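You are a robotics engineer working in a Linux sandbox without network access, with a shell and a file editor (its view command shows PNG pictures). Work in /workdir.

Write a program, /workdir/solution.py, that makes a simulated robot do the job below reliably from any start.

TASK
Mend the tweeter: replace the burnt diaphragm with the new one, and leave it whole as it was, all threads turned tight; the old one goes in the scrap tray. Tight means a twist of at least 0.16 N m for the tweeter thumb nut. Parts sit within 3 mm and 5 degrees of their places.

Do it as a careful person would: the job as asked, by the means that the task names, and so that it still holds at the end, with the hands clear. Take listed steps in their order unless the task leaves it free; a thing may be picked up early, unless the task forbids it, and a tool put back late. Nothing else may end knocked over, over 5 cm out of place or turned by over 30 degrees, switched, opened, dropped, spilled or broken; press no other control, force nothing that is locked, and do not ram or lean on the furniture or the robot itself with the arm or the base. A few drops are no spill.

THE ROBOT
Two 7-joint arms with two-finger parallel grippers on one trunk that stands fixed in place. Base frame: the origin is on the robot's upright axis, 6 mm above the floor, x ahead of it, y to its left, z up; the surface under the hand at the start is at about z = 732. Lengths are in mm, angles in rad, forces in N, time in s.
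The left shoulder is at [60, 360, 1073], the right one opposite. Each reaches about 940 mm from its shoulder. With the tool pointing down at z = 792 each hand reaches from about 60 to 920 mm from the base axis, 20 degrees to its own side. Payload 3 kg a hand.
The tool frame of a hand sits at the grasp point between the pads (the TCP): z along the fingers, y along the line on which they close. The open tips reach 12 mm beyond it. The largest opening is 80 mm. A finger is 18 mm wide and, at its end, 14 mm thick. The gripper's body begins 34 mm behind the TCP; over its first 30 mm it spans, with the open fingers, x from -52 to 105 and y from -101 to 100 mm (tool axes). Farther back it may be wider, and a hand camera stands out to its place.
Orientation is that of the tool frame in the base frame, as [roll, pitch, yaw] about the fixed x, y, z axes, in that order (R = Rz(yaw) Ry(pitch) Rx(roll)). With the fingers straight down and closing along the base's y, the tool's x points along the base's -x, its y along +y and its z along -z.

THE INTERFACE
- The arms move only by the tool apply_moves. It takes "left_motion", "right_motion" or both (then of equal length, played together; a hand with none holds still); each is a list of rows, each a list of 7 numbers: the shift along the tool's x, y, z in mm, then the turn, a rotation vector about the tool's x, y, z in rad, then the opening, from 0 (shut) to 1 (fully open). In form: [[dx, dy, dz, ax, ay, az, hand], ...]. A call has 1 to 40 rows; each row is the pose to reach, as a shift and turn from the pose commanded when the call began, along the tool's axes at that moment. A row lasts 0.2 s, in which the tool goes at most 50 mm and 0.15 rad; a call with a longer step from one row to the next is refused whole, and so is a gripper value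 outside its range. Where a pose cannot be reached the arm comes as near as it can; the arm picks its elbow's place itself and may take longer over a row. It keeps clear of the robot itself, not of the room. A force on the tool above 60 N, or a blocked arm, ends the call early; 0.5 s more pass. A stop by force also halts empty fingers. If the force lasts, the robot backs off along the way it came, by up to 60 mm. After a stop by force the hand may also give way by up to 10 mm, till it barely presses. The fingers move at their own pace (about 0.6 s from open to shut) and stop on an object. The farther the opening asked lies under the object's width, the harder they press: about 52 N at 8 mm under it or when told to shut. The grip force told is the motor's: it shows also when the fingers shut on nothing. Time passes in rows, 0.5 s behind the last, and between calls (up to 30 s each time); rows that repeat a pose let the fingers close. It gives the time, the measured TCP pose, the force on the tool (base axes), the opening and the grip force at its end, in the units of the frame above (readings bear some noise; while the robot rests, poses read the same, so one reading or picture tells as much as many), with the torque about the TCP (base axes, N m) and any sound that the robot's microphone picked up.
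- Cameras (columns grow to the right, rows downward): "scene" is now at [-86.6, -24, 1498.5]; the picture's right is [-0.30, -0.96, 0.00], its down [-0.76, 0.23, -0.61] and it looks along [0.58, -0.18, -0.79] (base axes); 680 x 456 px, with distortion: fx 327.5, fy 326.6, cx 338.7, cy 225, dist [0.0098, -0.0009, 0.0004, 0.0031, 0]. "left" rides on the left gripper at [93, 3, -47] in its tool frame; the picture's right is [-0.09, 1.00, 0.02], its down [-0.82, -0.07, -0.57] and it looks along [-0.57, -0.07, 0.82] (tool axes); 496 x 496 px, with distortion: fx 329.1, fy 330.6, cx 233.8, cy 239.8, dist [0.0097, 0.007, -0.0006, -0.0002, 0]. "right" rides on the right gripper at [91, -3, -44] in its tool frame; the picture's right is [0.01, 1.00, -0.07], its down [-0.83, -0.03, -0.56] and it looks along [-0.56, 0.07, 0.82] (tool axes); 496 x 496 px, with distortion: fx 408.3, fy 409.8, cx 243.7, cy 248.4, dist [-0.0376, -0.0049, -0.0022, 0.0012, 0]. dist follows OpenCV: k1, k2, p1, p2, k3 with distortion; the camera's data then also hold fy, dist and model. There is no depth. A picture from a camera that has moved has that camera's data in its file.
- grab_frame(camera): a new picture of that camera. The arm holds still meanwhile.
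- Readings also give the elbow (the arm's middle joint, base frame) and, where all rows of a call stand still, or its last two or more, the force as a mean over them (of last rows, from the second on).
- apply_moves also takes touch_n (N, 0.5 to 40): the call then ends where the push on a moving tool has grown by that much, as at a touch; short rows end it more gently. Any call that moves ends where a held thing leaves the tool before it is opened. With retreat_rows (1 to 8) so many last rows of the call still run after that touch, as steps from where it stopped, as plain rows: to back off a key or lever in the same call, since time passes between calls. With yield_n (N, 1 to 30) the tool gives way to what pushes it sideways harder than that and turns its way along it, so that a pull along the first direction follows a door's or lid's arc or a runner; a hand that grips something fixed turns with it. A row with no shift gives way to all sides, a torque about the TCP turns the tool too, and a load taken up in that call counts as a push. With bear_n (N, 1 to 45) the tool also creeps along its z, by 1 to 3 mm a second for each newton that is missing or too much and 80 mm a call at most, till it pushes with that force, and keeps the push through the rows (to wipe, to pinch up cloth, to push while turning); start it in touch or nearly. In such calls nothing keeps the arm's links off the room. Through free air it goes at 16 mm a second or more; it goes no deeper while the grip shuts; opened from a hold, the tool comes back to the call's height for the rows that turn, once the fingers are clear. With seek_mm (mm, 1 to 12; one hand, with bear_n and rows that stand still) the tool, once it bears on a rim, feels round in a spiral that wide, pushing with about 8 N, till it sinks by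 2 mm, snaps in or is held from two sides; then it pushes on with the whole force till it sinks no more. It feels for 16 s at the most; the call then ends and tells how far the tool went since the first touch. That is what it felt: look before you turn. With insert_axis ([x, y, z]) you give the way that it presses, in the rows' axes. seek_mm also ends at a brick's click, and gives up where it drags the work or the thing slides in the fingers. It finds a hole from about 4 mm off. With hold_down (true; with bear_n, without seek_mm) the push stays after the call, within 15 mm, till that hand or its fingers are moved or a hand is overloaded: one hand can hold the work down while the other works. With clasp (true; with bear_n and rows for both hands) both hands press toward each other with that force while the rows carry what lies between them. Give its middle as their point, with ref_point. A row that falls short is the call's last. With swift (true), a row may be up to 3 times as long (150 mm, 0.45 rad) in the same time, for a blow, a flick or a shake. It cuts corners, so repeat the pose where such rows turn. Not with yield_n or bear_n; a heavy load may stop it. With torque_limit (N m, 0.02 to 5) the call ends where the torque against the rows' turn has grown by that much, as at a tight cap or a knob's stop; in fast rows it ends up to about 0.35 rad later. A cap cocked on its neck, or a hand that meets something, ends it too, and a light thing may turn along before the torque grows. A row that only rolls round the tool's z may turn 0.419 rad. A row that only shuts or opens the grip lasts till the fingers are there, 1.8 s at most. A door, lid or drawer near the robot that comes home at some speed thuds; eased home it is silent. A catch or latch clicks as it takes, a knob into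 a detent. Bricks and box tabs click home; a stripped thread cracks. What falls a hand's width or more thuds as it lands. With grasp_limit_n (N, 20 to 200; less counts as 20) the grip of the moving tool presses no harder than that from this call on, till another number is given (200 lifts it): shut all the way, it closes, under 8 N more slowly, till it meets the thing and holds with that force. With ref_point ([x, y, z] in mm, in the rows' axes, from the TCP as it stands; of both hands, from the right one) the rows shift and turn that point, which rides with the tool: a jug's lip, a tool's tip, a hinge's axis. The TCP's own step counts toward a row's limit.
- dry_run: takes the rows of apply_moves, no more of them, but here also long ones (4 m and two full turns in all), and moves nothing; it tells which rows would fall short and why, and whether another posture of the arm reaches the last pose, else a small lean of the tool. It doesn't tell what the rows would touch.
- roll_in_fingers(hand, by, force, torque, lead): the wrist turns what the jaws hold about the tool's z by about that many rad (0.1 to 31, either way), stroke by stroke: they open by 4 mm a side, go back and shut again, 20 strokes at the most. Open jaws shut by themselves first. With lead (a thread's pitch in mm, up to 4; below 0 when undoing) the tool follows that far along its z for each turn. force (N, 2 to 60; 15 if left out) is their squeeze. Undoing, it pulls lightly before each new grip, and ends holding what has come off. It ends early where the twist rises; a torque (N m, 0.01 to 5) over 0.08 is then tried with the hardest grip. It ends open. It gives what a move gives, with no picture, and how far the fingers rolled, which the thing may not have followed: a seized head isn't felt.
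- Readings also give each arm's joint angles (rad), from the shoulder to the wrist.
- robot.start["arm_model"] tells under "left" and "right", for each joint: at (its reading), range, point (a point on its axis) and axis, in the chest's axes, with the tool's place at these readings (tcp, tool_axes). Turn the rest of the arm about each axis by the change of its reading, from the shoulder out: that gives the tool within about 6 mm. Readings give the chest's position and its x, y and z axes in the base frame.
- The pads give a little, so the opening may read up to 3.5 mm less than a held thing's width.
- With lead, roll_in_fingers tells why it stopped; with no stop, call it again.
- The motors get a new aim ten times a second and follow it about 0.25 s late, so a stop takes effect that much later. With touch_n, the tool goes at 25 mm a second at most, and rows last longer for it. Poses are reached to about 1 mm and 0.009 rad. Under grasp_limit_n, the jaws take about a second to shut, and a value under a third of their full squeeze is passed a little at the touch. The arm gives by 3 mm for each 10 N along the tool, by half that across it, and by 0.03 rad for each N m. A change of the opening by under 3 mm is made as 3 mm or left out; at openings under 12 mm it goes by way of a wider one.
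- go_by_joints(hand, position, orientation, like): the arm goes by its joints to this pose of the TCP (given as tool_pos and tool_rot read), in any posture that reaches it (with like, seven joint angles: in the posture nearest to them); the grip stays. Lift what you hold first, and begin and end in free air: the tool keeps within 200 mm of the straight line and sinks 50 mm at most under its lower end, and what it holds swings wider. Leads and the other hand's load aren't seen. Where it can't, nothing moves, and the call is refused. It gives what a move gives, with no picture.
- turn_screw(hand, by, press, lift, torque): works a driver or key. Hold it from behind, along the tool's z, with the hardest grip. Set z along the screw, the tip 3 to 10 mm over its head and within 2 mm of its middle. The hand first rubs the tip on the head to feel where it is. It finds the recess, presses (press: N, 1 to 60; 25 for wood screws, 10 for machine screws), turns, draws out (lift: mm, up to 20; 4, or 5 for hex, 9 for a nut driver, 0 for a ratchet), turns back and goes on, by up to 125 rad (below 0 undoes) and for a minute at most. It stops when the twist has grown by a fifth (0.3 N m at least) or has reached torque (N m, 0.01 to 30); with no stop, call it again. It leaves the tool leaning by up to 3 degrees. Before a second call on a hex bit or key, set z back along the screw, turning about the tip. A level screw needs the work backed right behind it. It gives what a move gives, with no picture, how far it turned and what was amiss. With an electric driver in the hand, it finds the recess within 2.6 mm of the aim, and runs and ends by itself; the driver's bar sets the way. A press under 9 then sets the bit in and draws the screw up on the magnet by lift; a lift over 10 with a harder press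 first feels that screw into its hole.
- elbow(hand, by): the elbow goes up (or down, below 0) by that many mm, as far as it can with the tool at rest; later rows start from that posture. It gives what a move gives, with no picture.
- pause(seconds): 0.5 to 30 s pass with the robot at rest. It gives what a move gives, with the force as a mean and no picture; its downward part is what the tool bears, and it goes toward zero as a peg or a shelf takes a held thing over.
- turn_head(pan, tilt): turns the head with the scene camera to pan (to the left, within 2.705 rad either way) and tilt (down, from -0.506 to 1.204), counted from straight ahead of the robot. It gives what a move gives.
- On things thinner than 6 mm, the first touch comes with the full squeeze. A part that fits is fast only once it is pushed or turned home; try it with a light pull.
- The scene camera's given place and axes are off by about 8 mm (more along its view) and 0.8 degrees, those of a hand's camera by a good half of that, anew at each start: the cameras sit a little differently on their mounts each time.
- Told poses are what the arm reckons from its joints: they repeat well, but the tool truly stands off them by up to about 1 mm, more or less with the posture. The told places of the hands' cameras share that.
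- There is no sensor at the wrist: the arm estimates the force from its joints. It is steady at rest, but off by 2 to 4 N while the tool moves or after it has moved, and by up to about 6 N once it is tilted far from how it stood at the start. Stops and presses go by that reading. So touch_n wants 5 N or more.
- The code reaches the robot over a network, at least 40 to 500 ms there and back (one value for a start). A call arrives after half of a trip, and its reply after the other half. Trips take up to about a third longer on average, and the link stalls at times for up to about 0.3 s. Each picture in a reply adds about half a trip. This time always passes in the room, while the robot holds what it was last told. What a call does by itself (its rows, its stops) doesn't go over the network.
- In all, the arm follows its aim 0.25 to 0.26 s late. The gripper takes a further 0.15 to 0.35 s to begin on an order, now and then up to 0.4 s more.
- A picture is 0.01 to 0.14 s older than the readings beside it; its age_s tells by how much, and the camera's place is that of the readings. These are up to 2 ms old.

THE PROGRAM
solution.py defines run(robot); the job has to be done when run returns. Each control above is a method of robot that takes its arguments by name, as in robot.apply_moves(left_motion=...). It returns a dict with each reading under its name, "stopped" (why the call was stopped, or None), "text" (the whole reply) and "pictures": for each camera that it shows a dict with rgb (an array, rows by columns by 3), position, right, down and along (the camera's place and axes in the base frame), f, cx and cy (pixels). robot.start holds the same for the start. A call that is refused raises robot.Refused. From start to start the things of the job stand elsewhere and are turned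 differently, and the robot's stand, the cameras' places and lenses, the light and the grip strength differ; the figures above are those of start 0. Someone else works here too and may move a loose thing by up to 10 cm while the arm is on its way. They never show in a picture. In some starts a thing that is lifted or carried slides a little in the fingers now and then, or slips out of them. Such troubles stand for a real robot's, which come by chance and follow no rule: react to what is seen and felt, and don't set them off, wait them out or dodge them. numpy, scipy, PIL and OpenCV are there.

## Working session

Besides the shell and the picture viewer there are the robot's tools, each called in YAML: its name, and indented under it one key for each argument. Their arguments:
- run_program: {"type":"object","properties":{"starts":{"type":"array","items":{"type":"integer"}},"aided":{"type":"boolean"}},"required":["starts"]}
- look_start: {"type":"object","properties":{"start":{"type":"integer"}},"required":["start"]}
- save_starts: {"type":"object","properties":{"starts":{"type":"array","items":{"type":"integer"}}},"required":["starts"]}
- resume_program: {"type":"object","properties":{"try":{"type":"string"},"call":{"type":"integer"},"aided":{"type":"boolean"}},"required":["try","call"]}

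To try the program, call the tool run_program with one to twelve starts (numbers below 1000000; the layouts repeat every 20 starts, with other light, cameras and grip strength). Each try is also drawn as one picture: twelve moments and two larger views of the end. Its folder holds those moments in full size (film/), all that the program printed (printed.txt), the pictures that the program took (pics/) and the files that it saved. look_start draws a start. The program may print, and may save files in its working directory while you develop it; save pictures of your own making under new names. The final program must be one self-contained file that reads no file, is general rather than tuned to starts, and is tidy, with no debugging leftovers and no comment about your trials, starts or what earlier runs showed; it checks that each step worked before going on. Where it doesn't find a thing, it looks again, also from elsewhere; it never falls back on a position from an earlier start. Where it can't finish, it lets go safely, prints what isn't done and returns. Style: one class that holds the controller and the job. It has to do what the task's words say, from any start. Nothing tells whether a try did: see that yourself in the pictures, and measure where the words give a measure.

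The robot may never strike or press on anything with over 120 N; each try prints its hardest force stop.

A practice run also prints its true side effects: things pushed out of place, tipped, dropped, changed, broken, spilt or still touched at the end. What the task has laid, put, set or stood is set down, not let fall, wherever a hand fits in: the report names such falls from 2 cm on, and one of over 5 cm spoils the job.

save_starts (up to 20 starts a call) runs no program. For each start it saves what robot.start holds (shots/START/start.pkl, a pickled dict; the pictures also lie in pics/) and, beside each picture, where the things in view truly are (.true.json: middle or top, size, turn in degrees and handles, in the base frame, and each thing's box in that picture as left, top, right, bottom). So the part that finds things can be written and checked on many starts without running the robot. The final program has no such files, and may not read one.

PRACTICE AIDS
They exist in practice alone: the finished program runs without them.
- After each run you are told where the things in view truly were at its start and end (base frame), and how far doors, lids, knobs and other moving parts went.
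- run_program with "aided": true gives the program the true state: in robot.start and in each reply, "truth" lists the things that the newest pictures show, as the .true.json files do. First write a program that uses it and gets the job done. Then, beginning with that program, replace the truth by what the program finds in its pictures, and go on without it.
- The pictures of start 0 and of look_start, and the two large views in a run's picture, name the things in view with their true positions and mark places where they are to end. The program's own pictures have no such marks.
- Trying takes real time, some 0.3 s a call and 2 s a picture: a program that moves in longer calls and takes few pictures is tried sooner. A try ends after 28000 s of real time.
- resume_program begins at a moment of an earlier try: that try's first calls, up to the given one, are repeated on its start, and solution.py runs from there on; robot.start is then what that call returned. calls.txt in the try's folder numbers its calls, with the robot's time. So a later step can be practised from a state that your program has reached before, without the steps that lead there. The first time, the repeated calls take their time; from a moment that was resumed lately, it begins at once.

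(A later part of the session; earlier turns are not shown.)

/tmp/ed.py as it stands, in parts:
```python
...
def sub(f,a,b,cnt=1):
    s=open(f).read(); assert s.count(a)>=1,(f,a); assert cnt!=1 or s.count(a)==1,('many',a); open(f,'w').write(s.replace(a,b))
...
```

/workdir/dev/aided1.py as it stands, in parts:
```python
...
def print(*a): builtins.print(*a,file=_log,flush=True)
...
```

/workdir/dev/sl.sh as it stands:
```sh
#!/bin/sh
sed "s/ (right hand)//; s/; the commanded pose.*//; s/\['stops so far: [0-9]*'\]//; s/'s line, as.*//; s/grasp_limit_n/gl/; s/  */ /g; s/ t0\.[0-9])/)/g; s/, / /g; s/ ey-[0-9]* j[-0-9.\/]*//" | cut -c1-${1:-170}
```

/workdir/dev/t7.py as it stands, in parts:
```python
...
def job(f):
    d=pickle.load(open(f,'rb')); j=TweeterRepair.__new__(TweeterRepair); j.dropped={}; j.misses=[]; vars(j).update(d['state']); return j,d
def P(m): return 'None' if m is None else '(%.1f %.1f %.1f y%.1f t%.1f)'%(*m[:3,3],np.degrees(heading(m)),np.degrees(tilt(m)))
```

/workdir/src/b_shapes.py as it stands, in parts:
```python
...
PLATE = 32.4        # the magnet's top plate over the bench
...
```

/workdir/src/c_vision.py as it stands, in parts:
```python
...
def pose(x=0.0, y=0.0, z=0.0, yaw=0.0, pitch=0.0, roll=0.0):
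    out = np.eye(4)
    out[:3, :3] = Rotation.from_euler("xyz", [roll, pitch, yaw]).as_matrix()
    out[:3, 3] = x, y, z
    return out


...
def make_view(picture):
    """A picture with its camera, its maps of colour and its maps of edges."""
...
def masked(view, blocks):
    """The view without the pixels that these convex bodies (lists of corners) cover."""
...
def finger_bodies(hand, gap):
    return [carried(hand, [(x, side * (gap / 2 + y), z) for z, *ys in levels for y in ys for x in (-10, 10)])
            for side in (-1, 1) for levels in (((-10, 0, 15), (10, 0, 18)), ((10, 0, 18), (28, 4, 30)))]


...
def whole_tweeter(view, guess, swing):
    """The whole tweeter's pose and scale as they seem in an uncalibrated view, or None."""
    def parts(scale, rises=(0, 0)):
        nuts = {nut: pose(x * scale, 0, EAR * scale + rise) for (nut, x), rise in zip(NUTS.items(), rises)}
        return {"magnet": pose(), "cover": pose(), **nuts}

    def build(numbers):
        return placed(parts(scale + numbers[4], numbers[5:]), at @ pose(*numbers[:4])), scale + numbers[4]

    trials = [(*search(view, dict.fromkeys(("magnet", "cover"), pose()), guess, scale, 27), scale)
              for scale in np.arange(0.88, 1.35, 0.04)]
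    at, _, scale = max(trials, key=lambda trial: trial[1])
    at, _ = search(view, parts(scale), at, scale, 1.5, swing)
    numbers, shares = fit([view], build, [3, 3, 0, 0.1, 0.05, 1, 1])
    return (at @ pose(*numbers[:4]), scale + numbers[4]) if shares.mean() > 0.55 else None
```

```bash
cd /workdir && sed -n 450,900p src/e_job.py
```

```text
            if any(self.inspect(name, place) for place in places):
                return
        raise Setback(f"the {name} is nowhere to be seen")

    def hover(self, name, aim):
        """Bring the hand over the pose aim(), which follows from where a thing is, and measure that thing afresh.

        Tells whether it shows from there; a part that was just inspected from three sides need not.
        """
        name = "magnet" if name in self.fitted else name
        found = name == "magnet" or name in self.loose
        for _ in range(4):
            hunted = not found
            if hunted:
                self.hunt(name)
            self.travel(aim())
            found = self.spot(name, self.look(), self.loose.get(name, self.magnet))
            if found and apart(aim(), self.hand) < 10 or hunted and name not in ("magnet", "tray"):
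                return found
        raise Setback(f"the {name} could not be measured")

    def check_unmoved(self, name):
        """A last look from close by, before the hand goes in."""
        if name in self.fitted:
            seen = self.see_tweeter(self.look())
            before, now = self.magnet, seen.pose if seen else None
        else:
            before, now = self.loose[name], self.see_loose(self.look(), name, self.loose[name])
        if now is None or apart(before, now) > 3.5:
            self.loose.pop(name, None)
            raise Setback(f"the {name} is no longer where it was")

    # ------------------------------------------------------------------------ taking and putting
    def width(self, name):
        return 2 * SHAPES[kind_of(name)][-1].radius * self.scale

    def grasp_height(self, name):
        return SHAPES[kind_of(name)][-1].high * self.scale + GRASPS[kind_of(name)].over

    def seat_grasp(self, name, turn=0.0):
        """The hand's pose for a part on the tweeter, with the fingers clear of neck, studs and nuts."""
        at = self.magnet @ self.fitted.get(name, self.seat(name)) @ pose(z=self.grasp_height(name))
        across = np.pi / 2 if name == "cover" and not NUTS.keys() & self.fitted.keys() else 0
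        usual = easy_yaw(self.home, heading(self.home) + across, np.pi)
        return pose(*at[:3, 3], usual + wrapped(heading(self.magnet) + across - usual, np.pi) + turn)

    def loose_grasp(self, name):
        """The hand's pose for a loose part, however it lies: across its topmost drum, as nearly along it as can be.

        If there is room, the cover's ears point along the fingers' line, where the camera sees both.
        """
        at, top, most = self.loose[name], SHAPES[kind_of(name)][-1], GRASPS[kind_of(name)]
        middle, opening = max((top.low + top.high) / 2, top.high - 8) * self.scale, self.width(name) + 14
        floor = np.vstack(bodies(name, at, self.scale))[:, 2].min()
        first = np.arctan2(at[2, 1], at[2, 0]) if tilt(at) > 0.1 else 0.0
        hands, costs = [], []
        for spin, lean in product(first + np.arange(24) * np.pi / 12, np.arange(-18, 30) * np.pi / 24):
            hand = at @ pose(z=middle, yaw=spin, pitch=lean) @ pose(z=9 if lean else self.grasp_height(name) - middle)
            if tilt(hand) < most.tilt and abs(lean) < most.lean and wrist_strain(hand) < 2.6:
                short = max(floor + 1.5 - lowest(hand, fingertips(opening)), self.bench + 3 - lowest(hand, PALM), 0)
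                repeats = sum(apart(hand, miss) < 12 and abs(heading(inv(miss) @ hand)) < 0.4 for miss in self.misses)
                hands.append(pose(z=short) @ hand)
                costs.append((2 + 3 * abs(lean - 0.3) if lean else 0) + short ** 2 / 2 + 6 * repeats
                             + 0.02 * wrist_strain(hand) + 0.1 * abs(np.cos(spin)) * (name == "cover"))
        if not hands:
            del self.loose[name]
            raise Setback(f"the {name} lies so that the fingers cannot take it")
        return self.roomiest(hands, costs, opening, name)

    def reach(self, name, slack=14, turn=0.0):
        """Bring the open fingers round a part, on the tweeter or wherever it lies."""
        def grasp():
            return self.seat_grasp(name, turn) if name in self.fitted else self.loose_grasp(name)

        self.let_go()
        in_sight = self.hover(name, grasp)
        if name in self.fitted and self.seen.shares[name] < 0.4:
            del self.fitted[name]
            self.dropped[name] = self.magnet[:2, 3]
            raise Setback(f"the {name} is not in its place")
        goal, self.opening = grasp(), self.width(name) + slack
        self.sink(goal @ pose(z=35), 0)
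        if name in self.loose:
            self.misses.append(goal)
        if in_sight:
            self.check_unmoved(name)
        if self.move(goal, 3, via=[goal @ pose(z=30)], touch_n=TOUCH):
            if self.hand[2, 3] > goal[2, 3] + 3:
                self.loose.pop(name, None)
                raise Setback(f"the fingers met something on the way down to the {name}")
            self.move(pose(z=1) @ self.hand, 3)

    def close_on(self, name):
        """Shut the fingers on the part between them; where they catch on its seat, once more a little higher."""
        opening = self.opening
        self.grip(0, grasp_limit_n=GRASPS[kind_of(name)].force)
        if self.gap > self.width(name) + 3:
            self.play([pose(), pose(z=2), pose(z=2), pose(z=2)], [opening, opening, 0, 0])
        if abs(self.gap - self.width(name)) > 4:
            self.loose.pop(name, None)
            raise Setback(f"the fingers did not get hold of the {name}")
        self.misses = []

    def lift(self, name, at):
        """Take up the gripped part, whose pose is at, after noting how it sits in the fingers."""
        within = inv(self.hand) @ at
        within[1, 3] = 0
        view = self.look()
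        shifts = np.arange(-4, 4.1, 0.4)[:, None] * [0, 0, 1]
        merits = likeness(view, [(name, self.hand @ within)], self.scale, shifts @ self.hand[:3, :3].T)
        within = pose(*shifts[merits.argmax()]) @ within
        numbers, _ = fit([view], lambda n: ([(name, self.hand @ pose(*n[:4]) @ within)], self.scale + n[4]),
                         [0, 1, 2, 0.03 * (name == "cover"), 0.02])
        self.held = SimpleNamespace(name=name, gap=self.gap, scale=self.scale + numbers[4],
                                    pose=pose(*numbers[:4]) @ within)
        self.loose.pop(name, None)
        self.fitted.pop(name, None)
        self.move(pose(z=GRASPS[kind_of(name)].entry * self.scale + 3) @ self.hand, 2.5)
        self.rise()

    def take(self, name):
        """Get a part upright into the fingers.  One that has fallen over is first stood up on the mat."""
        for _ in range(5):
            if name in NUTS and name in self.fitted:
                self.unscrew(name)
            elif not self.held:
                self.reach(name)
                self.close_on(name)
                self.lift(name, self.magnet @ self.seen.parts[name] if name in self.fitted else self.loose[name])
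            if tilt(self.held.pose) < 0.1:
                return
            self.park()
        raise Setback(f"the {name} cannot be stood up")

    def carrying_to(self, place, yaw):
        """The hand's pose, at about this yaw, that stands the held part upright at a place."""
        return pose(*place, yaw + heading(self.held.pose)) @ inv(self.held.pose)

    def set_down(self, goal):
        """Lower the held part till it rests, let go, and see how it lies."""
        name = self.held.name
        self.sink(goal, 45)
        if self.move(pose(z=8) @ goal, 3, touch_n=TOUCH) and self.hand[2, 3] > goal[2, 3] + 14:
            raise Setback(f"something is in the way of the {name}")
        short = self.feel_down(goal, min(8, lowest(goal, PALM) - self.bench - 2))
        at = pose(z=short * (short > 3)) @ goal @ self.held.pose
        self.let_go()
        self.rise()
        stands = tilt(at) < 0.1 and tilt(goal) < 0.3 and self.spot(name, self.look(), pose(*at[:3, 3], heading(at)))
        if not stands and not self.inspect(name, at[:2, 3]):
            raise Setback(f"the {name} did not stay where it was put")

    def park(self):
        """Set the held part down on a place of the mat that is seen to be free."""
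        for _ in range(5):
            self.travel(self.parking_pose())
            view = self.look()
            goal = self.parking_pose()
            marked = from_above(view, np.maximum.reduce(list(view.paints.values())) * view.clear, self.bench + 10) > 0.7
            marked &= away_from(goal[:2, 3]) < self.width(self.held.name) / 2 + 25
            if marked.sum() > 3:
                self.mat &= ~marked
            elif apart(goal, self.hand) < 25:
                self.set_down(goal)
                return
        raise Setback(f"there is no free place for the {self.held.name}")

    def take_off(self, name):
        self.take(name)
        self.park()

    def scrap(self, name):
        """Lay a part in the tray, with the fingers along the tray's diagonal."""
        def over_tray():
            tray = self.loose["tray"]
            first = easy_yaw(tray, heading(tray) + np.pi / 4, np.pi / 2)
            return self.roomiest([self.carrying_to(tray[:3, 3] + [0, 0, TRAY_FLOOR], first + turn)
                                  for turn in (0, -np.pi / 2, np.pi / 2)], [0, 1, 1], 0, name)

        if name in self.dropped:
            self.hunt(name)
        if self.lies_in_tray(name):
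            return
        if "tray" not in self.loose:
            self.hunt("tray")
        self.take(name)
        self.hover("tray", over_tray)
        self.set_down(over_tray())
        if not self.lies_in_tray(name):
            raise Setback(f"the {name} is not in the tray")

    def lies_in_tray(self, name):
        if not {name, "tray"} <= self.loose.keys():
            return False
        self.spot("tray", self.look(), self.loose["tray"])
        corners = np.vstack(bodies(name, inv(self.loose["tray"]) @ self.loose[name], self.scale))
        return np.abs(corners[:, :2]).max() < TRAY_HALF + 5 and corners[:, 2].max() < TRAY_RIM

    def put_on(self, name):
        """Set a part on its seat, or a nut on its stud, feeling for the way in where it does not drop in."""
        def seated():
            yaw = heading(self.seat_grasp(name, STROKE / 2 * (name in NUTS)))
            goal = self.carrying_to((self.magnet @ self.seat(name))[:3, 3], yaw)
            askew = wrapped(heading(self.magnet) - heading(goal @ self.held.pose), np.pi) if name == "cover" else 0
            return self.magnet @ pose(yaw=askew) @ inv(self.magnet) @ goal

        if name in self.fitted and self.sits_well(name):
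            return
        self.take(name)
        entry = GRASPS[kind_of(name)].entry * self.scale
        sunk = entry - 3 if name in NUTS else 1.5
        self.hover("magnet", seated)
        self.sink(seated(), entry + 16)
        self.check_unmoved("magnet")
        if tilt(self.held.pose) > 0.2:
            raise Setback(f"the {name} has swung in the fingers")
        goal = seated()
        self.move(pose(z=entry + 4) @ goal, 3, touch_n=TOUCH)
        short = self.feel_down(goal, 6)
        if short > sunk:
            self.play([pose()] * 3, bear_n=8, seek_mm=3.5)
            short = self.hand[2, 3] - goal[2, 3]
        if short > sunk + 1.5:
            self.park()
            raise Setback(f"the {name} did not go on")
        self.let_go()
        self.fitted[name] = self.seat(name, short if name in NUTS else 0)
        if name not in NUTS and not self.sits_well(name):
            raise Setback(f"the {name} does not sit as it should")

    def sits_well(self, name):
        self.hover(name, lambda: self.seat_grasp(name))
        return self.seen.shares[name] > 0.6 and apart(self.seen.parts[name], self.seat(name)) < 1.5

    # ------------------------------------------------------------------------ the nuts
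    def watch_nut(self, nut):
        """With the nut in the fingers, measure its height on the stud; gives how far the tweeter has turned."""
        seen = self.see_tweeter(self.look(), nut=nut)
        if not seen or abs(self.gap - self.width(nut)) > 4:
            raise Setback(f"the fingers lost the {nut}")
        turned = wrapped(heading(seen.pose) - heading(self.magnet))
        self.magnet, self.fitted[nut] = seen.pose, self.seat(nut, seen.parts[nut][2, 3] - EAR * self.scale)
        return turned

    def strokes(self, nut, sense, count, force):
        """At a nut on its stud: open, turn back, grip and turn, up to three times; with a count of 0, only grip.

        The hand is first centred on the nut again, or the strokes would shove the tweeter about.
        """
        self.let_go()
        self.turn_back(20, 0.3)
        if norm(self.hand[:3, 3] - self.seat_grasp(nut)[:3, 3]) > 5 or tilt(self.hand) > 0.025:
            self.reach(nut, 8, -sense * STROKE / 2)
        start = inv(self.hand) @ self.seat_grasp(nut, -sense * STROKE / 2)
        shift, back = start[:3, 3] * [0.8, 0.8, 1], heading(start)
        poses = [pose(*shift, yaw) for yaw in np.linspace(0, back, int(abs(back) / 0.41) + 2)]
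        openings = [self.opening] * len(poses)
        ahead = [poses[-1] @ pose(yaw=yaw) for yaw in np.linspace(0, sense * STROKE, 5)]
        rows = max(10 * count - 5, 1)
        poses += ((ahead + ahead[::-1]) * 3)[:rows]
        openings += (([0] * 5 + [self.opening] * 5) * 3)[:rows]
        self.play(poses, openings, grasp_limit_n=force)

    def twist_firmly(self, nut, sense, steps):
        """Turn a nut step by step with a hard grip, pressing down so that the tweeter stays.

        Ends early where the twist grows or the tweeter turns along.  Gives the twist, as the drop of
        the reading when the fingers open, and whether the tweeter turned.
        """
        self.strokes(nut, sense, 0, 45)
        self.play([pose(z=-self.press * share) for share in (0.3, 0.6, 1)])
        idle, turned = max(sense * self.twist, 0), 0.0
        for _ in range(steps):
            self.play([pose(yaw=sense * STROKE * row / 30) for row in range(1, 6)])
            loaded = self.twist
            turned += sense * self.watch_nut(nut)
            if idle - sense * loaded > 1.25 * TIGHT or turned > 0.06:
                break
        self.play([pose(z=self.press * share) for share in (0.5, 1, 1)], [0, 0, self.gap + 9])
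        if turned > 0.06:
            self.press = PRESSES[1]
        return SimpleNamespace(twist=sense * (self.twist - loaded), dragged=turned > 0.06)

    def unscrew(self, nut):
        """Undo a nut till a light pull shows that it is free, and lift it off its stud."""
        if all(self.twist_firmly(nut, UNDO, 2).dragged for _ in range(3)):
            raise Setback(f"the {nut} is stuck")
        for _ in range(18):
            before = self.rise_of(nut)
            self.strokes(nut, UNDO, 3, 40)
            self.watch_nut(nut)
            rise = self.rise_of(nut)
            if rise > 5 and rise - before < 0.45:
                self.play([pose(z=2), pose(z=4)])
                self.watch_nut(nut)
                if self.rise_of(nut) > rise + 2:
                    self.lift(nut, pose(*self.hand[:2, 3], (self.magnet @ self.fitted[nut])[2, 3]))
                    return
                self.play([pose(z=-2), pose(z=-4)])
                self.fitted[nut] = self.seat(nut, rise)
        raise Setback(f"the {nut} does not come off")

    def screw_on(self, nut):
        """Put a nut on its stud, run it down, and tighten it till the twist is felt in further strokes too."""
        if nut not in self.fitted:
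            self.put_on(nut)
        self.strokes(nut, DO_UP, 0, 20)
        self.watch_nut(nut)
        rises = [self.rise_of(nut)]
        while rises[-1] > 1.7:
            if len(rises) > 4 and rises[-1] > rises[-4] - 0.4:
                self.take_off(nut)
                raise Setback(f"the {nut} does not take the thread")
            self.strokes(nut, DO_UP, min(int((rises[-1] - 1.4) / 0.27), 3), 20)
            if DO_UP * self.watch_nut(nut) > 0.08:
                break
            rises.append(self.rise_of(nut))
        for _ in range(14):
            felt = self.twist_firmly(nut, DO_UP, 6)
            if felt.twist > TIGHT or felt.dragged:
                if np.mean([self.twist_firmly(nut, DO_UP, 2).twist for _ in range(2)]) > TIGHT:
                    return
        raise Setback(f"the {nut} does not get tight")

    def turn_back(self, shift, turn):
        """Where the tweeter has gone along with a nut by more than this, slide it back by its neck."""
        if apart(self.magnet, self.home) > shift or abs(heading(inv(self.home) @ self.magnet)) > turn:
            self.reach("cover")
            self.close_on("cover")
            goal = self.home @ inv(self.magnet) @ self.hand
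            self.move(goal, 1.5)
            self.let_go()
            self.magnet = self.home

    # ------------------------------------------------------------------------ the job
    def clear_left_hand(self):
        start = self.robot.start
        way = np.array([400, 380, 1100]) - start["left_tool_pos"]
        way = Rotation.from_euler("xyz", start["left_tool_rot"]).inv().apply(way)
        self.robot.apply_moves(left_motion=[[*(way * share).tolist(), 0, 0, 0, 1]
                                            for share in np.linspace(0, 1, int(norm(way) / 40) + 2)])

    def find_mat(self):
        """Find the work mat with the head camera, turning the head if it does not show."""
        for pan in (-0.3, -0.7, 0.2, -0.3):
            self.mat = bare_mat([make_view(self.robot.grab_frame(camera="scene")["pictures"]["scene"])], self.bench)
            if self.mat.sum() * CELL ** 2 > 250 ** 2:
                return
            self.robot.turn_head(pan=pan, tilt=1.0)
        raise Setback("the work mat was not found")

    def survey(self):
        """Find the things on the mat, and calibrate the hand camera."""
        for sideways in (False, True):
            views = [self.snap() for _ in self.sweep(sideways)]
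            if any(self.calibrate(place) for _, place in self.likely_places(views, "tweeter")[:2]):
                break
        else:
            raise Setback("the tweeter was not found")
        views = [corrected(view, self.lens) for view in views]
        self.mat = bare_mat(views, self.bench)
        for name in ("tray", "new diaphragm"):
            self.spot_anywhere(name, views)
        for name, at in [("magnet", self.magnet), *self.loose.items()]:
            self.mat |= away_from(at[:3, 3]) < (40 if name == "new diaphragm" else 75)
        self.mat = ndimage.binary_fill_holes(self.mat)

    def finish(self):
        """Turn the tweeter back if it went round with a nut, and see that it is whole."""
        self.turn_back(3, 0.06)
        if not self.sits_well("cover") or any(self.seen.shares[nut] < 0.4 or self.rise_of(nut) > 2.5 for nut in NUTS):
            raise Setback("the tweeter does not look whole")

    def attempt(self, step, *names):
        """Do a step; after a setback take it up again, a few times."""
        for _ in range(6):
            try:
                return step(*names)
            except Setback:
                with suppress(Setback):
                    if not self.held:
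                        self.let_go()
                    self.rise()
        return step(*names)

    def withdraw(self):
        """Set down whatever is still held, and take the hand clear."""
        with suppress(Setback, self.robot.Refused):
            if self.held:
                self.park()
        with suppress(Setback, self.robot.Refused):
            if self.held:
                self.move(pose(z=self.bench + 12 - self.hand[2, 3]) @ self.hand, 2, touch_n=TOUCH)
            self.let_go()
            self.rise(80)

    def run(self):
        steps = [("find the mat", self.find_mat), ("find the tweeter", self.survey),
                 *((f"take off the {name}", self.take_off, name) for name in (*NUTS, "cover")),
                 ("scrap the old diaphragm", self.scrap, "old diaphragm"),
                 *((f"put on the {name}", self.put_on, name) for name in ("new diaphragm", "cover")),
                 *((f"screw the {nut} tight", self.screw_on, nut) for nut in NUTS),
                 ("check the tweeter", self.finish)]
        try:
            self.clear_left_hand()
            while steps:
                self.attempt(*steps[0][1:])
                del steps[0]
            print("The tweeter is mended.")
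        except (Setback, self.robot.Refused) as trouble:
            print(f"Gave up, as {trouble}. Not done: {', '.join(step[0] for step in steps)}.")
        self.withdraw()


def run(robot):
    TweeterRepair(robot).run()
```

```bash
cd /workdir && cat src/d_map.py && cat dev/z_dev.py dev/mk.sh dev/ed.py && cat dev/sum.py dev/seg.sh
```

```text
# ---------------------------------------------------------------------------- the bench from above
CELL = 4.0
CELLS = np.stack(np.meshgrid(np.arange(200, 1000, CELL), np.arange(-680, 320, CELL), indexing="ij"), axis=-1)


def from_above(view, image, z):
    """An image of the view as a map over CELLS, taking all that it shows to lie at height z."""
    return sample(image, project(view, np.dstack([CELLS, np.full(CELLS.shape[:2], z)])))


def mean_under(chart, stencil):
    """For each cell the mean of a map under a stencil that is centred there."""
    return cv2.filter2D(np.float32(chart), -1, np.float32(stencil / stencil.sum()), borderType=cv2.BORDER_CONSTANT)


def ring_mean(chart, inner, outer):
    """For each cell the mean over the cells from inner to outer mm away."""
    steps = np.arange(-int(outer / CELL), int(outer / CELL) + 1) * CELL
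    away = np.hypot(*np.meshgrid(steps, steps))
    return mean_under(chart, (away >= inner) & (away <= outer))


def away_from(place):
    return norm(CELLS - place[:2], axis=-1)


def square_out(at):
    """For each cell half the side of the square round this pose on which it lies."""
    return np.abs((CELLS - at[:2, 3]) @ at[:2, :2]).max(axis=-1)


def best_cell(merit):
    return CELLS.reshape(-1, 2)[merit.argmax()]


def headroom(points, heights, span):
    """How far, up to 8 mm, the lowest of each row of points is over a map of heights, within a span of cells."""
    cells = np.moveaxis((points[..., :2] - CELLS[0, 0]) / CELL, -1, 0)
    below = ndimage.map_coordinates(ndimage.maximum_filter(heights, span), cells, order=0, mode="nearest")
    return np.where(below > 8, points[..., 2] - below, 8).min(axis=-1, initial=8)


def largest_patch(cells):
    patches, _ = ndimage.label(ndimage.binary_opening(cells, iterations=2))
    return patches == 1 + np.bincount(patches.ravel(), minlength=2)[1:].argmax()


def bare_mat(views, bench):
    """The cells in which any of the views shows the work mat: the largest patch of the commonest green."""
    shown = np.array([from_above(view, view.clear, bench) > 0.99 for view in views])
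    logs = np.array([cv2.GaussianBlur(from_above(view, view.logs, bench), (0, 0), 0.8) for view in views])
    hues = logs[..., ::2] - logs[..., 1:2]
    green = np.clip(np.minimum(-hues[..., 0], 0.1 - hues[..., 1]), 0, 0.3) * np.exp(logs[..., 1]) * shown
    middle = away_from(best_cell(ring_mean(green.max(axis=0), 0, 200))) < 200
    alike = norm(hues - np.median(hues[shown & middle], axis=0), axis=-1) < 0.08
    bright = logs[..., 1] > np.median(logs[shown & middle][:, 1]) - 0.8
    return largest_patch((alike & bright & shown).any(axis=0))


def blobs(chart, radius, mat):
    """Patches of a map that are about so large and stand alone, as (merit, place); mat round them counts."""
    merit = ring_mean(chart, 0, radius) - ring_mean(chart, radius + 15, radius + 35)
    merit *= 0.2 + ring_mean(mat, radius + 20, radius + 50)
    found = []
    while merit.max() > 0.05 and len(found) < 3:
        found.append((merit.max(), best_cell(merit)))
        merit *= away_from(found[-1][1]) > 2 * radius
    return found


def lumps(views, name, around, scale, others, mat):
    """The middles of the lumps of space, near a point of the bench, that have a part's colour from several sides."""
    near, levels = away_from(around) < 130, np.arange(2, 110, CELL)
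    points = np.array([(*cell, around[2] + z) for cell in CELLS[near] for z in levels])
    votes = np.zeros(len(points))
    for view in views:
        pixels = project(view, points)
        painted = sample(cv2.GaussianBlur(view.paints[kind_of(name)], (0, 0), 2), pixels) > 0.25
        seen = (sample(view.clear, pixels) > 0.99) & unhidden(points, view.camera[:3, 3], others, scale)
        votes += seen * np.where(painted, 1, -1)
    solid, chart, radius = np.maximum(votes - 1, 0), np.zeros(near.shape), BULKS[kind_of(name)].radius * scale
    chart[near] = solid.reshape(-1, len(levels)).sum(axis=1)
    return [np.average(points, axis=0, weights=solid * (norm(points[:, :2] - place, axis=1) < radius + 12))
            for _, place in blobs(chart, radius, mat)]


def tray_in(view, bench):
    """The pose of the square yellow tray if the view shows enough of it, else None."""
    yellow = np.where(ndimage.binary_fill_holes(view.paints["tray"] > 0.2), view.clear, -0.5 * view.clear)
    votes = np.minimum(from_above(view, yellow, bench + TRAY_FLOOR), from_above(view, yellow, bench + TRAY_RIM))
    trials = []
    for yaw in np.arange(0, np.pi / 2, 0.07):
        out = square_out(pose(*CELLS[30, 30], 0, yaw))[:61, :61] - TRAY_HALF
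        merit = mean_under(votes, ramp(-out, -3, 9)) - 2 * mean_under(votes > 0.5, (out > 8) & (out < 24))
        trials.append((merit.max(), pose(*best_cell(merit), bench, yaw)))
    merit, at = max(trials, key=lambda trial: trial[0])
    return at if merit > 0.3 else None


# ======== development harness
import pickle as _pk, time as _time, traceback as _tb, functools as _ft
np.set_printoptions(precision=2, suppress=True, linewidth=250)
LIMIT=4200; _log=open('log.txt','w'); _t0=_time.time()
def L(*a): print(*a,file=_log,flush=True)
def P(m): return 'None' if m is None else '(%.1f %.1f %.1f y%.1f t%.1f)'%(*m[:3,3],np.degrees(heading(m)),np.degrees(tilt(m)))
_SH={'horn tweeter magnet':'mag','throat cover':'cov','tweeter thumb nut':'nut','new diaphragm':'new','burnt diaphragm':'old','scrap tray':'tray'}
class Spy:
    def __init__(s,r): s.r=r; s.start=r.start; s.Refused=r.Refused; s.n=0; s.truth={}; s.shown={}; s.last=r.start; s.job=None; s.tr(r.start)
    def tr(s,d):
        t=d.get('truth')
        if t is None: return
        if isinstance(t,dict): t=t['things']
        T={}
        for x in t: T.setdefault(x['name'],[]).append(x)
        s.truth.update(T); out=[]
        for k,l in T.items():
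            if k in _SH:
                txt=_SH[k]+' '.join('[%d %d %d y%d t%d]'%(*(x.get('centre') or x['top'])[:2],x['foot_top_z'][0],x['yaw'],x.get('tilt',0)) for x in l)
                if s.shown.get(k)!=txt: s.shown[k]=txt; out.append(txt)
        if out: L('        TRUE',*out)
    def go_by_joints(s,**kw): return s.apply_moves(_f='go_by_joints',**kw)
    def apply_moves(s,_f='apply_moves',**kw):
        if _time.time()-_t0>LIMIT: raise RuntimeError('dev time limit')
        s.n+=1; d=getattr(s.r,_f)(**kw); s.last=d
        if _f!='apply_moves': kw={'J':1}
        ex=[l for l in d['text'].split('\n') if not l.startswith(('time_s','left_','right_','chest','head pan','right joints','left joints'))]
        h=pose(*d['right_tool_pos'],*d['right_tool_rot'][::-1])@DOWN
        L('    #%d t%.0f'%(s.n,d['time_s']),len(kw.get('right_motion',[])),{k:v for k,v in kw.items() if 'motion' not in k} or '',P(h),'F',d['right_contact_force'],'Mz',d['right_moment'][2],'g',d['right_finger_gap'],d['right_gripper_force'],'ey%d j%.1f/%.1f'%(d['right_elbow'][1],d['right_joint angles'][0],d['right_joint angles'][6]),(d['stopped'] or '')[:130].replace('(right hand): the force on the tool changed by as much as was asked; the commanded pose now lies on the row','TOUCH'),ex or '')
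        s.tr(d); return d
    def grab_frame(s,camera):
        s.n+=1; d=s.r.grab_frame(camera=camera); s.tr(d); L('    #%d pic'%s.n,camera)
        st={k:v for k,v in vars(s.job).items() if k!='robot'}
        _pk.dump({'pic':d['pictures'][camera],'truth':s.truth,'state':st,'read':{k:v for k,v in s.last.items() if k!='pictures'}},open('x_%03d.pkl'%s.n,'wb'))
        return d
    def __getattr__(s,k):
        def f(**kw): s.n+=1; L('    #%d'%s.n,k,kw); return getattr(s.r,k)(**kw)
        return f
def _show(r):
    if isinstance(r,np.ndarray): return P(r) if r.shape==(4,4) else str(r)
    if isinstance(r,SimpleNamespace): return 'view' if hasattr(r,'logs') else _show(vars(r))
    if isinstance(r,dict): return '{'+' '.join(f'{k[:6]}:{_show(v)}' for k,v in r.items() if not(k=='magnet' and isinstance(v,np.ndarray)))+'}'
    if isinstance(r,(tuple,list)): return '['+' '.join(map(_show,r))+']'
    if isinstance(r,(float,np.floating)): return '%.3f'%r
    return 'fn' if callable(r) else str(r)
def _wrap(name,before=False,after=None):
    f=getattr(TweeterRepair,name,None)
    if f is None: return
    def g(self,*a,**k):
        if before: L('==',name,_show(a),'real %.0f'%(_time.time()-_t0))
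        r=f(self,*a,**k)
        if not before: L('  >',name,_show([x for x in a if isinstance(x,(str,int,float,np.integer))]),'->',_show(r),after(self,*a) if after else '')
        return r
    setattr(TweeterRepair,name,g)
for _n in 'survey take_off scrap put_on screw_on finish take unscrew hunt set_down park reach'.split(): _wrap(_n,True)
for _n in 'see_loose feel_down twist_firmly sits_well'.split(): _wrap(_n)
_wrap('inspect',after=lambda s,n,p:(p,P(s.loose.get(n))))
_st=TweeterRepair.see_tweeter
def _see(self,*a,**k):
    r=_st(self,*a,**k)
    L('  > tw',*([P(r.pose)]+['%s(%.1f %.1f %.1f)%.2f'%(n[:3],*r.parts[n][:3,3]-self.seat(n)[:3,3],r.shares[n]) if n!='magnet' else '%.2f'%r.shares[n] for n in r.parts if r.shares[n]>0] if r else ['NONE'])); return r
TweeterRepair.see_tweeter=_see
_wrap('calibrate',after=lambda s,*a:(P(s.magnet),'%.4f %.1f'%(s.scale,s.bench),str(s.lens*[1,1,1,1e3,1e3,1e3,100])))
_wrap('watch_nut',after=lambda s,n:'RISE %.2f'%s.rise_of(n))
_wrap('see_held',after=lambda s,*a:_show(s.held)); _wrap('lift',after=lambda s,*a:_show(s.held))
_si=Setback.__init__
_sb=[]
def _sinit(self,*a):
    _sb.append(a)
    if len(_sb)>14 or sum("nowhere" in x[0] for x in _sb)>1: raise RuntimeError('dev: too many setbacks')
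    L('!! SETBACK',*a); Exception.__init__(self,*a)
Setback.__init__=_sinit
def run(robot):
    spy=Spy(robot); job=spy.job=TweeterRepair(spy)
    try: job.run()
    except Exception: L(_tb.format_exc()); print(_tb.format_exc()[-200:])
    L('END real %.0f cpu %.0f'%(_time.time()-_t0,_time.process_time()))
#!/bin/sh
cd /workdir; cat src/[a-e]_*.py > solution.py; [ "$1" = final ] || cat dev/z_dev.py $1 >> solution.py; python -m py_compile solution.py; wc -l solution.py
import re
def sub(f,a,b,cnt=1):
    s=open(f).read(); assert s.count(a)>=1,(f,a); assert cnt!=1 or s.count(a)==1,('many',a); open(f,'w').write(s.replace(a,b))
def method(name,new,f='/workdir/src/e_job.py',ind='    '):
    s=open(f).read()
    m=re.search(r'^%sdef %s\(.*?(?=^%s(def |@|# ---)|^\S|\Z)'%(ind,name,ind),s,re.S|re.M) if ind else re.search(r'^def %s\(.*?\n(?=^\S|\Z)'%name,s,re.S|re.M)
    assert m,name
    old=m.group(0); tail=old[len(old.rstrip('\n')):]
    open(f,'w').write(s[:m.start()]+(new.strip('\n')+tail if new else '')+s[m.end():])
J='/workdir/src/e_job.py'; V='/workdir/src/c_vision.py'; B='/workdir/src/b_shapes.py'; M='/workdir/src/d_map.py'
import sys,glob,re
for d in sorted(glob.glob('/workdir/runs/%s_*'%sys.argv[1])):
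    t=open(d+'/log.txt').read()
    ey=[int(x) for x in re.findall(r' ey(-?\d+) ',t)]
    n=re.findall(r'#(\d+) t(\d+)',t)[-1]
    tw=re.findall(r'twist_firmly \[(\w+) nut -1[ \d]+\] -> .twist:(\S+) dragge:(\w+)',t)
    print(d.split('/')[-1],'calls',n[0],'t',n[1],'ey',min(ey),'J',t.count("'J'"),(re.findall(r'END (.*)',t) or [''])[0],'seek',t.count('seek_mm'),'| tw',' '.join('%.2f'%float(a)+('T' if b=='True' else '') for p,a,b in tw))
    step=''; last=0
    for l in t.split('\n'):
        if l.startswith('== '): step=l[3:].split(' real')[0]
        m=re.match(r'\s+#(\d+)',l)
        if m: last=m.group(1)
        if l.startswith('  > inspect'): print('         #%s'%last,re.sub(r'\(array.*?\)|[\[\]]','',l[4:]))
        if l.startswith('!!') or 'Error' in l: print('     #%s'%last,step,l[:130].replace('!! SETBACK the','!').replace(' from the fingers',''))
        if re.search('crack|click|out of reach',l): print('     #%s'%last,step,l[l.rfind('['):][:140])
#!/bin/sh
# seg.sh run first last [width]
awk -v a=$2 -v b=$3 '/^    #[0-9]+/{n=substr($1,2)+0} n>=a&&n<=b' /workdir/runs/$1/log.txt | grep -v " pic right" | /workdir/dev/sl.sh ${4:-150}
```

```bash
cd /workdir && cat dev/t7.py dev/cams.py; ls runs | tail -30; ls runs/023_start84 runs/023_start84/pics | head -50
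```

```text
exec(open('lib.py').read())
def job(f):
    d=pickle.load(open(f,'rb')); j=TweeterRepair.__new__(TweeterRepair); j.dropped={}; j.misses=[]; vars(j).update(d['state']); return j,d
def P(m): return 'None' if m is None else '(%.1f %.1f %.1f y%.1f t%.1f)'%(*m[:3,3],np.degrees(heading(m)),np.degrees(tilt(m)))
exec(open('lib.py').read())
R={}
def add(s,p,r):
    v=SimpleNamespace(camera=pose(*p['position']),focal=np.array([p['f'],p.get('fy',p['f'])]),centre=np.array([p['cx'],p['cy']]),dist=np.array(p.get('dist',np.zeros(5)))); v.camera[:3,:3]=np.array([p['right'],p['down'],p['along']]).T
    h=pose(*r['right_tool_pos'],*r['right_tool_rot'][::-1])@DOWN; c=inv(h)@v.camera; im=np.asarray(p['rgb'],float)
    R[s]=[s,p['f'],*c[:3,3],np.degrees(np.arctan2(c[0,2],-c[2,2])),np.degrees(np.arcsin(c[1,2])),*project(v,h[:3,3]),im.mean(),np.median(np.abs(cv2.Laplacian(im[...,1],-1)))]
for f in glob.glob('../shots/*/start.pkl'):
    d=pickle.load(open(f,'rb')); add(int(f.split('/')[2]),d['pictures']['right'],d)
for f in glob.glob('../runs/*/x_004.pkl')+glob.glob('../runs/*/x_005.pkl')+glob.glob('../runs/*/x_006.pkl'):
    d=pickle.load(open(f,'rb'))
    if 'read' in d and d['pic']['rgb'].shape[1]<600: add(int(f.split('start')[1].split('/')[0]),d['pic'],d['read'])
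A=np.array(list(R.values())); np.set_printoptions(precision=0); print(len(A),'start f x y z pitch side u v bright noise'); print(np.percentile(A,[0,5,50,95,100],axis=0))
print('low v');print(A[np.argsort(-A[:,8])[:10]]); print('wide');print(A[np.argsort(A[:,1])[:4]]); print('side');print(A[np.argsort(-abs(A[:,7]-248))[:4]]); print('high v'); print(A[np.argsort(A[:,8])[:3]]); print('dark');print(A[np.argsort(A[:,9])[:5]]); print('bright');print(A[np.argsort(-A[:,9])[:3]]); print('noisy');print(A[np.argsort(-A[:,10]/A[:,9])[:5]])
017_start67
018_start61
018_start65
018_start66
018_start67
018_start73
018_start75
018_start78
018_start79
019_start61
019_start65
019_start66
019_start67
019_start73
019_start75
019_start78
019_start79
020_start73
021_start66
022_start66
023_start81
023_start84
023_start85
023_start87
023_start88
023_start90
023_start93
023_start95
023_start96
023_start99
runs/023_start84:
calls.txt
film
film.png
log.txt
pics
printed.txt
solution.py
x_002.pkl
x_004.pkl
x_006.pkl
x_008.pkl
x_010.pkl
x_013.pkl
x_016.pkl
x_018.pkl
x_024.pkl
x_027.pkl
x_030.pkl
x_032.pkl
x_039.pkl
x_041.pkl
x_043.pkl
x_047.pkl
x_050.pkl
x_053.pkl
x_055.pkl
x_061.pkl
x_064.pkl
x_067.pkl
x_070.pkl
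x_072.pkl
x_074.pkl
x_080.pkl
x_083.pkl
x_090.pkl
x_092.pkl
x_094.pkl
x_096.pkl
x_099.pkl
x_101.pkl
x_104.pkl
x_108.pkl
x_110.pkl
x_116.pkl
x_119.pkl
x_124.pkl
x_126.pkl
x_128.pkl
x_132.pkl
```

```bash
cd /workdir/dev && cp -r ../src ../src_v3 && python - <<'E'
exec(open('ed.py').read())
sub(V,"for scale in np.arange(0.88, 1.35, 0.04)]","for scale in np.geomspace(0.8, 1.6, 21)]")
E
cat lib.py; ./seg.sh 023_start84 1 35 170; cat > t12.py <<'E'
exec(open('t7.py').read())
import sys,time
for n in (10,13,16,18,24,27):
    j,d=job('../runs/023_start84/x_%03d.pkl'%n)
    v=make_view(d['pic']); v.clear=masked(v,finger_bodies(j.hand,j.gap)).clear
    m=d['truth']['horn tweeter magnet'][0]
    g=pose(*(m.get('centre') or m['top'])[:2],735+PLATE*1.1,np.radians(m['yaw']))
    t=time.time(); r=whole_tweeter(v,g,np.pi/2)
    print(n,P(g),r and (P(r[0]),r[1]),time.time()-t)
E
python t12.py
```

```text
import pickle,glob,sys,os,time
from PIL import Image
for f in sorted(glob.glob('/workdir/src/[a-e]_*.py')): exec(open(f).read())
np.set_printoptions(precision=2, suppress=True, linewidth=200)
DOWN=np.diag([-1.,1,-1,1])
def load(f,err=np.zeros(7)):
    d=pickle.load(open(f,'rb')); v=corrected(make_view(d['pic']),err); v.rgb=np.ascontiguousarray(d['pic']['rgb']); v.truth=d.get('truth'); r=d['read']
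    [x.setdefault('centre',x.get('top')) for l in (v.truth or {}).values() for x in l]
    v.hand=pose(*r['right_tool_pos'],*r['right_tool_rot'][::-1])@DOWN; v.gap=r['right_finger_gap']; v.d=d
    if v.rgb.shape[1]<600: v=masked(v,finger_bodies(v.hand,v.gap))
    return v
def draw(v,scene,scale,S=600,full=False):
    U=[project(v,carried(at,outline(v,scene,i,scale)[0]*scale)) for i,(n,at) in enumerate(scene)]
    A=np.vstack(U); c=(A.min(0)+A.max(0))/2; h=(A.max(0)-A.min(0)).max()/2+10; box=(c[0]-h,c[1]-h,2*h)
    if full: box=(0,0,496)
    k=S/box[2]; M=np.array([[k,0,-box[0]*k],[0,k,-box[1]*k]])
    im=cv2.warpAffine(v.rgb,M,(S,S),flags=cv2.INTER_CUBIC); im=(255*(im/255.)**0.65).astype(np.uint8)
    cl=cv2.warpAffine(v.clear,M,(S,S)); im[(cl>.3)&(cl<.7)]=(0,255,255)
    for q in A: cv2.circle(im,(int((q[0]-box[0])*k*16),int((q[1]-box[1])*k*16)),12,(255,0,255),-1,cv2.LINE_AA,4)
    return im
def sheet(ims,cols,f='/workdir/pics/a.png'):
    ims=list(ims)
    while len(ims)%cols: ims.append(ims[0]*0)
    Image.fromarray(np.vstack([np.hstack(ims[i:i+cols]) for i in range(0,len(ims),cols)])).save(f)
 #1 t3 0 (463.3 -417.2 1034.9 y-0.0) F [0.1 -1.0 1.2] Mz -0.02 g 80.0 0.1 
 #2 pic scene
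== survey [] real 2
 #3 t4 4 (483.9 -299.7 1074.9 y0.1 t14.4) F [0.6 -2.1 1.4] Mz -0.07 g 80.0 0.0 
 #5 t6 2 (484.4 -248.7 1074.8 y0.1 t14.4) F [1.4 -1.7 0.4] Mz -0.02 g 80.0 0.1 
 #7 t7 4 (484.3 -97.2 1075.1 y-0.0 t14.4) F [1.7 -0.2 1.2] Mz -0.02 g 80.0 0.1 
 #9 t9 4 (533.7 -72.6 1001.1 y-0.2) F [-1.0 -1.8 2.3] Mz 0.0 g 80.0 0.0 
 #11 t12 0 {'J': 1} (534.0 -72.6 1000.8 y-0.2) F [-0.7 -1.0 1.3] Mz -0.05 g 80.0 0.0 
 #12 t14 5 (544.5 -63.3 891.0 y-16.9 t23.1) F [-0.2 -0.1 2.1] Mz -0.09 g 80.0 0.0 
 #14 t17 5 (618.9 -42.4 903.0 y-3.0 t3.6) F [0.3 -1.8 1.4] Mz 0.05 g 80.0 0.0 
 #15 t18 1 (633.8 -38.5 904.6 y-0.2) F [1.0 -0.6 1.8] Mz 0.0 g 80.0 0.0 
 #17 t20 5 (616.1 -107.9 906.2 y22.6 t14.1) F [0.6 -1.3 1.6] Mz -0.11 g 80.0 0.0 
 #19 t23 5 (606.2 -106.0 903.0 y57.9 t10.6) F [2.0 -1.1 2.2] Mz -0.15 g 80.0 0.1 
 #20 t25 5 (596.1 -104.0 900.3 y93.2 t6.3) F [0.4 -0.2 0.9] Mz -0.08 g 80.0 0.1 
 #21 t26 0 {'J': 1} (595.9 -103.2 900.5 y93.0 t6.0) F [0.2 -0.9 0.7] Mz -0.07 g 80.0 0.1 
 #22 t28 5 (585.8 -101.0 897.7 y128.0 t2.2) F [0.5 -0.6 1.0] Mz -0.01 g 80.0 0.1 
 #23 t29 3 (580.3 -99.9 895.8 y149.1) F [0.7 -1.3 0.8] Mz -0.14 g 80.0 0.1 
 #25 t32 5 (589.8 -112.8 883.0 y111.5) F [0.4 0.0 2.0] Mz -0.1 g 80.0 0.0 
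 #26 t34 5 (600.6 -126.7 870.8 y74.3) F [-0.2 0.7 -0.2] Mz -0.01 g 80.0 0.0 
 > calibrate [] -> False ('None' '1.1000 735.0' '[0. 0. 0. 0. 0. 0. 0.]')
 #28 t36 5 (567.2 -101.1 935.8 y37.0) F [1.1 -0.4 -0.3] Mz -0.05 g 80.0 0.1 
 #29 t38 5 (533.6 -75.9 1000.4 y0.0) F [0.9 -2.4 0.7] Mz -0.09 g 80.0 0.1 
 #31 t42 5 (544.2 -61.4 890.7 y-16.9 t22.8) F [-1.2 -0.7 -0.3] Mz 0.05 g 80.0 0.0 
 > calibrate [] -> False ('None' '1.1000 735.0' '[0. 0. 0. 0. 0. 0. 0.]')
 #33 t44 3 (544.1 -61.9 935.3 y-17.3 t22.6) F [-0.5 -0.7 0.0] Mz -0.09 g 80.0 0.0 
 #34 t45 5 (555.5 -128.1 974.7 y11.8 t12.7) F [0.0 0.2 0.5] Mz -0.01 g 80.0 0.1 
 #35 t47 0 {'J': 1} (555.0 -127.7 973.7 y11.6 t12.3) F [-0.1 0.1 0.5] Mz -0.05 g 80.0 0.0 
10 (595.0 -81.0 770.6 y-163.0 t0.0) ('(600.2 -80.6 770.6 y-163.6 t0.0)', np.float64(1.2832658059921307)) 1.7523787021636963
13 (595.0 -81.0 770.6 y-163.0 t0.0) ('(608.5 -83.3 770.6 y-163.3 t0.0)', np.float64(1.3783809652818182)) 1.55245041847229
16 (595.0 -81.0 770.6 y-163.0 t0.0) ('(592.6 -85.2 770.6 y-163.5 t0.0)', np.float64(1.350135306988049)) 1.7175390720367432
18 (595.0 -81.0 770.6 y-163.0 t0.0) ('(595.6 -74.2 770.6 y-163.8 t0.0)', np.float64(1.3462882115992525)) 1.6974313259124756
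24 (595.0 -81.0 770.6 y-163.0 t0.0) ('(593.5 -77.5 770.6 y-163.5 t0.0)', np.float64(1.3658945711654686)) 1.6865613460540771
27 (595.0 -81.0 770.6 y-163.0 t0.0) ('(594.6 -65.2 770.6 y-163.8 t0.0)', np.float64(1.406915771108445)) 1.72682785987854
```

```bash
cd /workdir/dev && grep -n "force" ../runs/023_start87/log.txt | grep -v TOUCH | cut -c1-200 | head; grep -n "twist_firmly\|SETBACK\|== screw_on\|== unscrew" ../runs/023_start87/log.txt | cut -c1-150
```

```text
1149:    #570 t1062 5  (491.4 -171.7 806.4 y51.9 t0.3) F [-2.2, -1.1, -0.6] Mz 0.23 g 20.0 41.1 ey-279 j0.5/-0.6 stopped in row 5 (right hand): the force on the tool passed its limit at 60 N (the read
1151:!! SETBACK the arm was stopped in row 5 (right hand): the force on the tool passed its limit at 60 N (the readings are from after the stop); the commanded pose is now the measured one
1240:    #613 t1124 5  (491.5 -173.1 810.4 y84.5 t0.6) F [-3.2, -1.5, 1.5] Mz 0.13 g 19.6 37.9 ey-304 j0.3/-1.0 stopped in row 4 (right hand): the force on the tool passed its limit at 88 N (the readi
1242:!! SETBACK the arm was stopped in row 4 (right hand): the force on the tool passed its limit at 88 N (the readings are from after the stop); the commanded pose is now the measured one
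1276:    #632 t1152 5  (492.3 -172.2 810.4 y79.7 t0.7) F [-4.6, -1.5, 0.9] Mz 0.18 g 19.6 37.1 ey-302 j0.3/-0.9 stopped in row 5 (right hand): the force on the tool passed its limit at 69 N (the readi
1278:!! SETBACK the arm was stopped in row 5 (right hand): the force on the tool passed its limit at 69 N (the readings are from after the stop); the commanded pose is now the measured one
1299:    #646 t1172 5  (492.6 -173.4 810.5 y80.0 t0.3) F [-3.4, -1.5, 2.6] Mz 0.18 g 19.6 37.0 ey-300 j0.3/-0.9 stopped in row 5 (right hand): the force on the tool passed its limit at 62 N (the readi
1301:!! SETBACK the arm was stopped in row 5 (right hand): the force on the tool passed its limit at 62 N (the readings are from after the stop); the commanded pose is now the measured one
36:== unscrew [first nut] real 55
63:  > twist_firmly [first nut 1 2] -> {twist:-0.100 dragge:False} 
154:== unscrew [second nut] real 283
181:  > twist_firmly [second nut 1 2] -> {twist:-0.040 dragge:False} 
325:!! SETBACK the old diaphragm slipped from the fingers
470:!! SETBACK the cover slipped from the fingers
531:== screw_on [first nut] real 659
566:!! SETBACK the first nut slipped from the fingers
569:== screw_on [first nut] real 677
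704:  > twist_firmly [first nut -1 6] -> {twist:0.070 dragge:False} 
714:  > twist_firmly [first nut -1 6] -> {twist:0.160 dragge:False} 
751:  > twist_firmly [first nut -1 6] -> {twist:-0.050 dragge:False} 
788:  > twist_firmly [first nut -1 6] -> {twist:0.100 dragge:False} 
825:  > twist_firmly [first nut -1 6] -> {twist:0.010 dragge:False} 
845:  > twist_firmly [first nut -1 6] -> {twist:0.270 dragge:False} 
888:  > twist_firmly [first nut -1 2] -> {twist:0.410 dragge:False} 
900:  > twist_firmly [first nut -1 2] -> {twist:0.230 dragge:True} 
901:== screw_on [second nut] real 1102
1026:  > twist_firmly [second nut -1 6] -> {twist:0.080 dragge:False} 
1064:  > twist_firmly [second nut -1 6] -> {twist:-0.090 dragge:False} 
1103:  > twist_firmly [second nut -1 6] -> {twist:0.470 dragge:False} 
1119:  > twist_firmly [second nut -1 2] -> {twist:0.170 dragge:False} 
1135:  > twist_firmly [second nut -1 2] -> {twist:0.130 dragge:False} 
1151:!! SETBACK the arm was stopped in row 5 (right hand): the force on the tool passed its limit at 60 N (the readings are from after the stop); the 
1154:== screw_on [second nut] real 1538
1204:  > twist_firmly [second nut -1 6] -> {twist:-0.140 dragge:False} 
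1236:  > twist_firmly [second nut -1 6] -> {twist:0.180 dragge:False} 
1242:!! SETBACK the arm was stopped in row 4 (right hand): the force on the tool passed its limit at 88 N (the readings are from after the stop); the 
1245:== screw_on [second nut] real 1667
1272:  > twist_firmly [second nut -1 6] -> {twist:0.410 dragge:False} 
1278:!! SETBACK the arm was stopped in row 5 (right hand): the force on the tool passed its limit at 69 N (the readings are from after the stop); the 
1281:== screw_on [second nut] real 1715
1301:!! SETBACK the arm was stopped in row 5 (right hand): the force on the tool passed its limit at 62 N (the readings are from after the stop); the 
1304:== screw_on [second nut] real 1741
1329:  > twist_firmly [second nut -1 6] -> {twist:0.350 dragge:False} 
1341:  > twist_firmly [second nut -1 2] -> {twist:0.360 dragge:False} 
1352:  > twist_firmly [second nut -1 2] -> {twist:0.140 dragge:False} 
```

```bash
cd /workdir/dev && grep -n "twist_firmly\|SETBACK\|== screw_on\|== unscrew\|RISE" ../runs/023_start99/log.txt | cut -c1-110 | head -40
```

```text
36:== unscrew [first nut] real 55
54:  > watch_nut [first nut] -> 0.002 RISE 4.01
59:  > watch_nut [first nut] -> -0.000 RISE 17.80
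61:  > twist_firmly [first nut 1 2] -> {twist:0.090 dragge:False} 
67:!! SETBACK the first nut is not in its place
91:!! SETBACK the fingers did not get hold of the first nut
127:!! SETBACK the fingers did not get hold of the first nut
165:!! SETBACK the fingers did not get hold of the first nut
241:!! SETBACK something is in the way of the first nut
263:!! SETBACK something is in the way of the first nut
285:!! SETBACK something is in the way of the first nut
299:!! SETBACK the first nut slipped from the fingers
```

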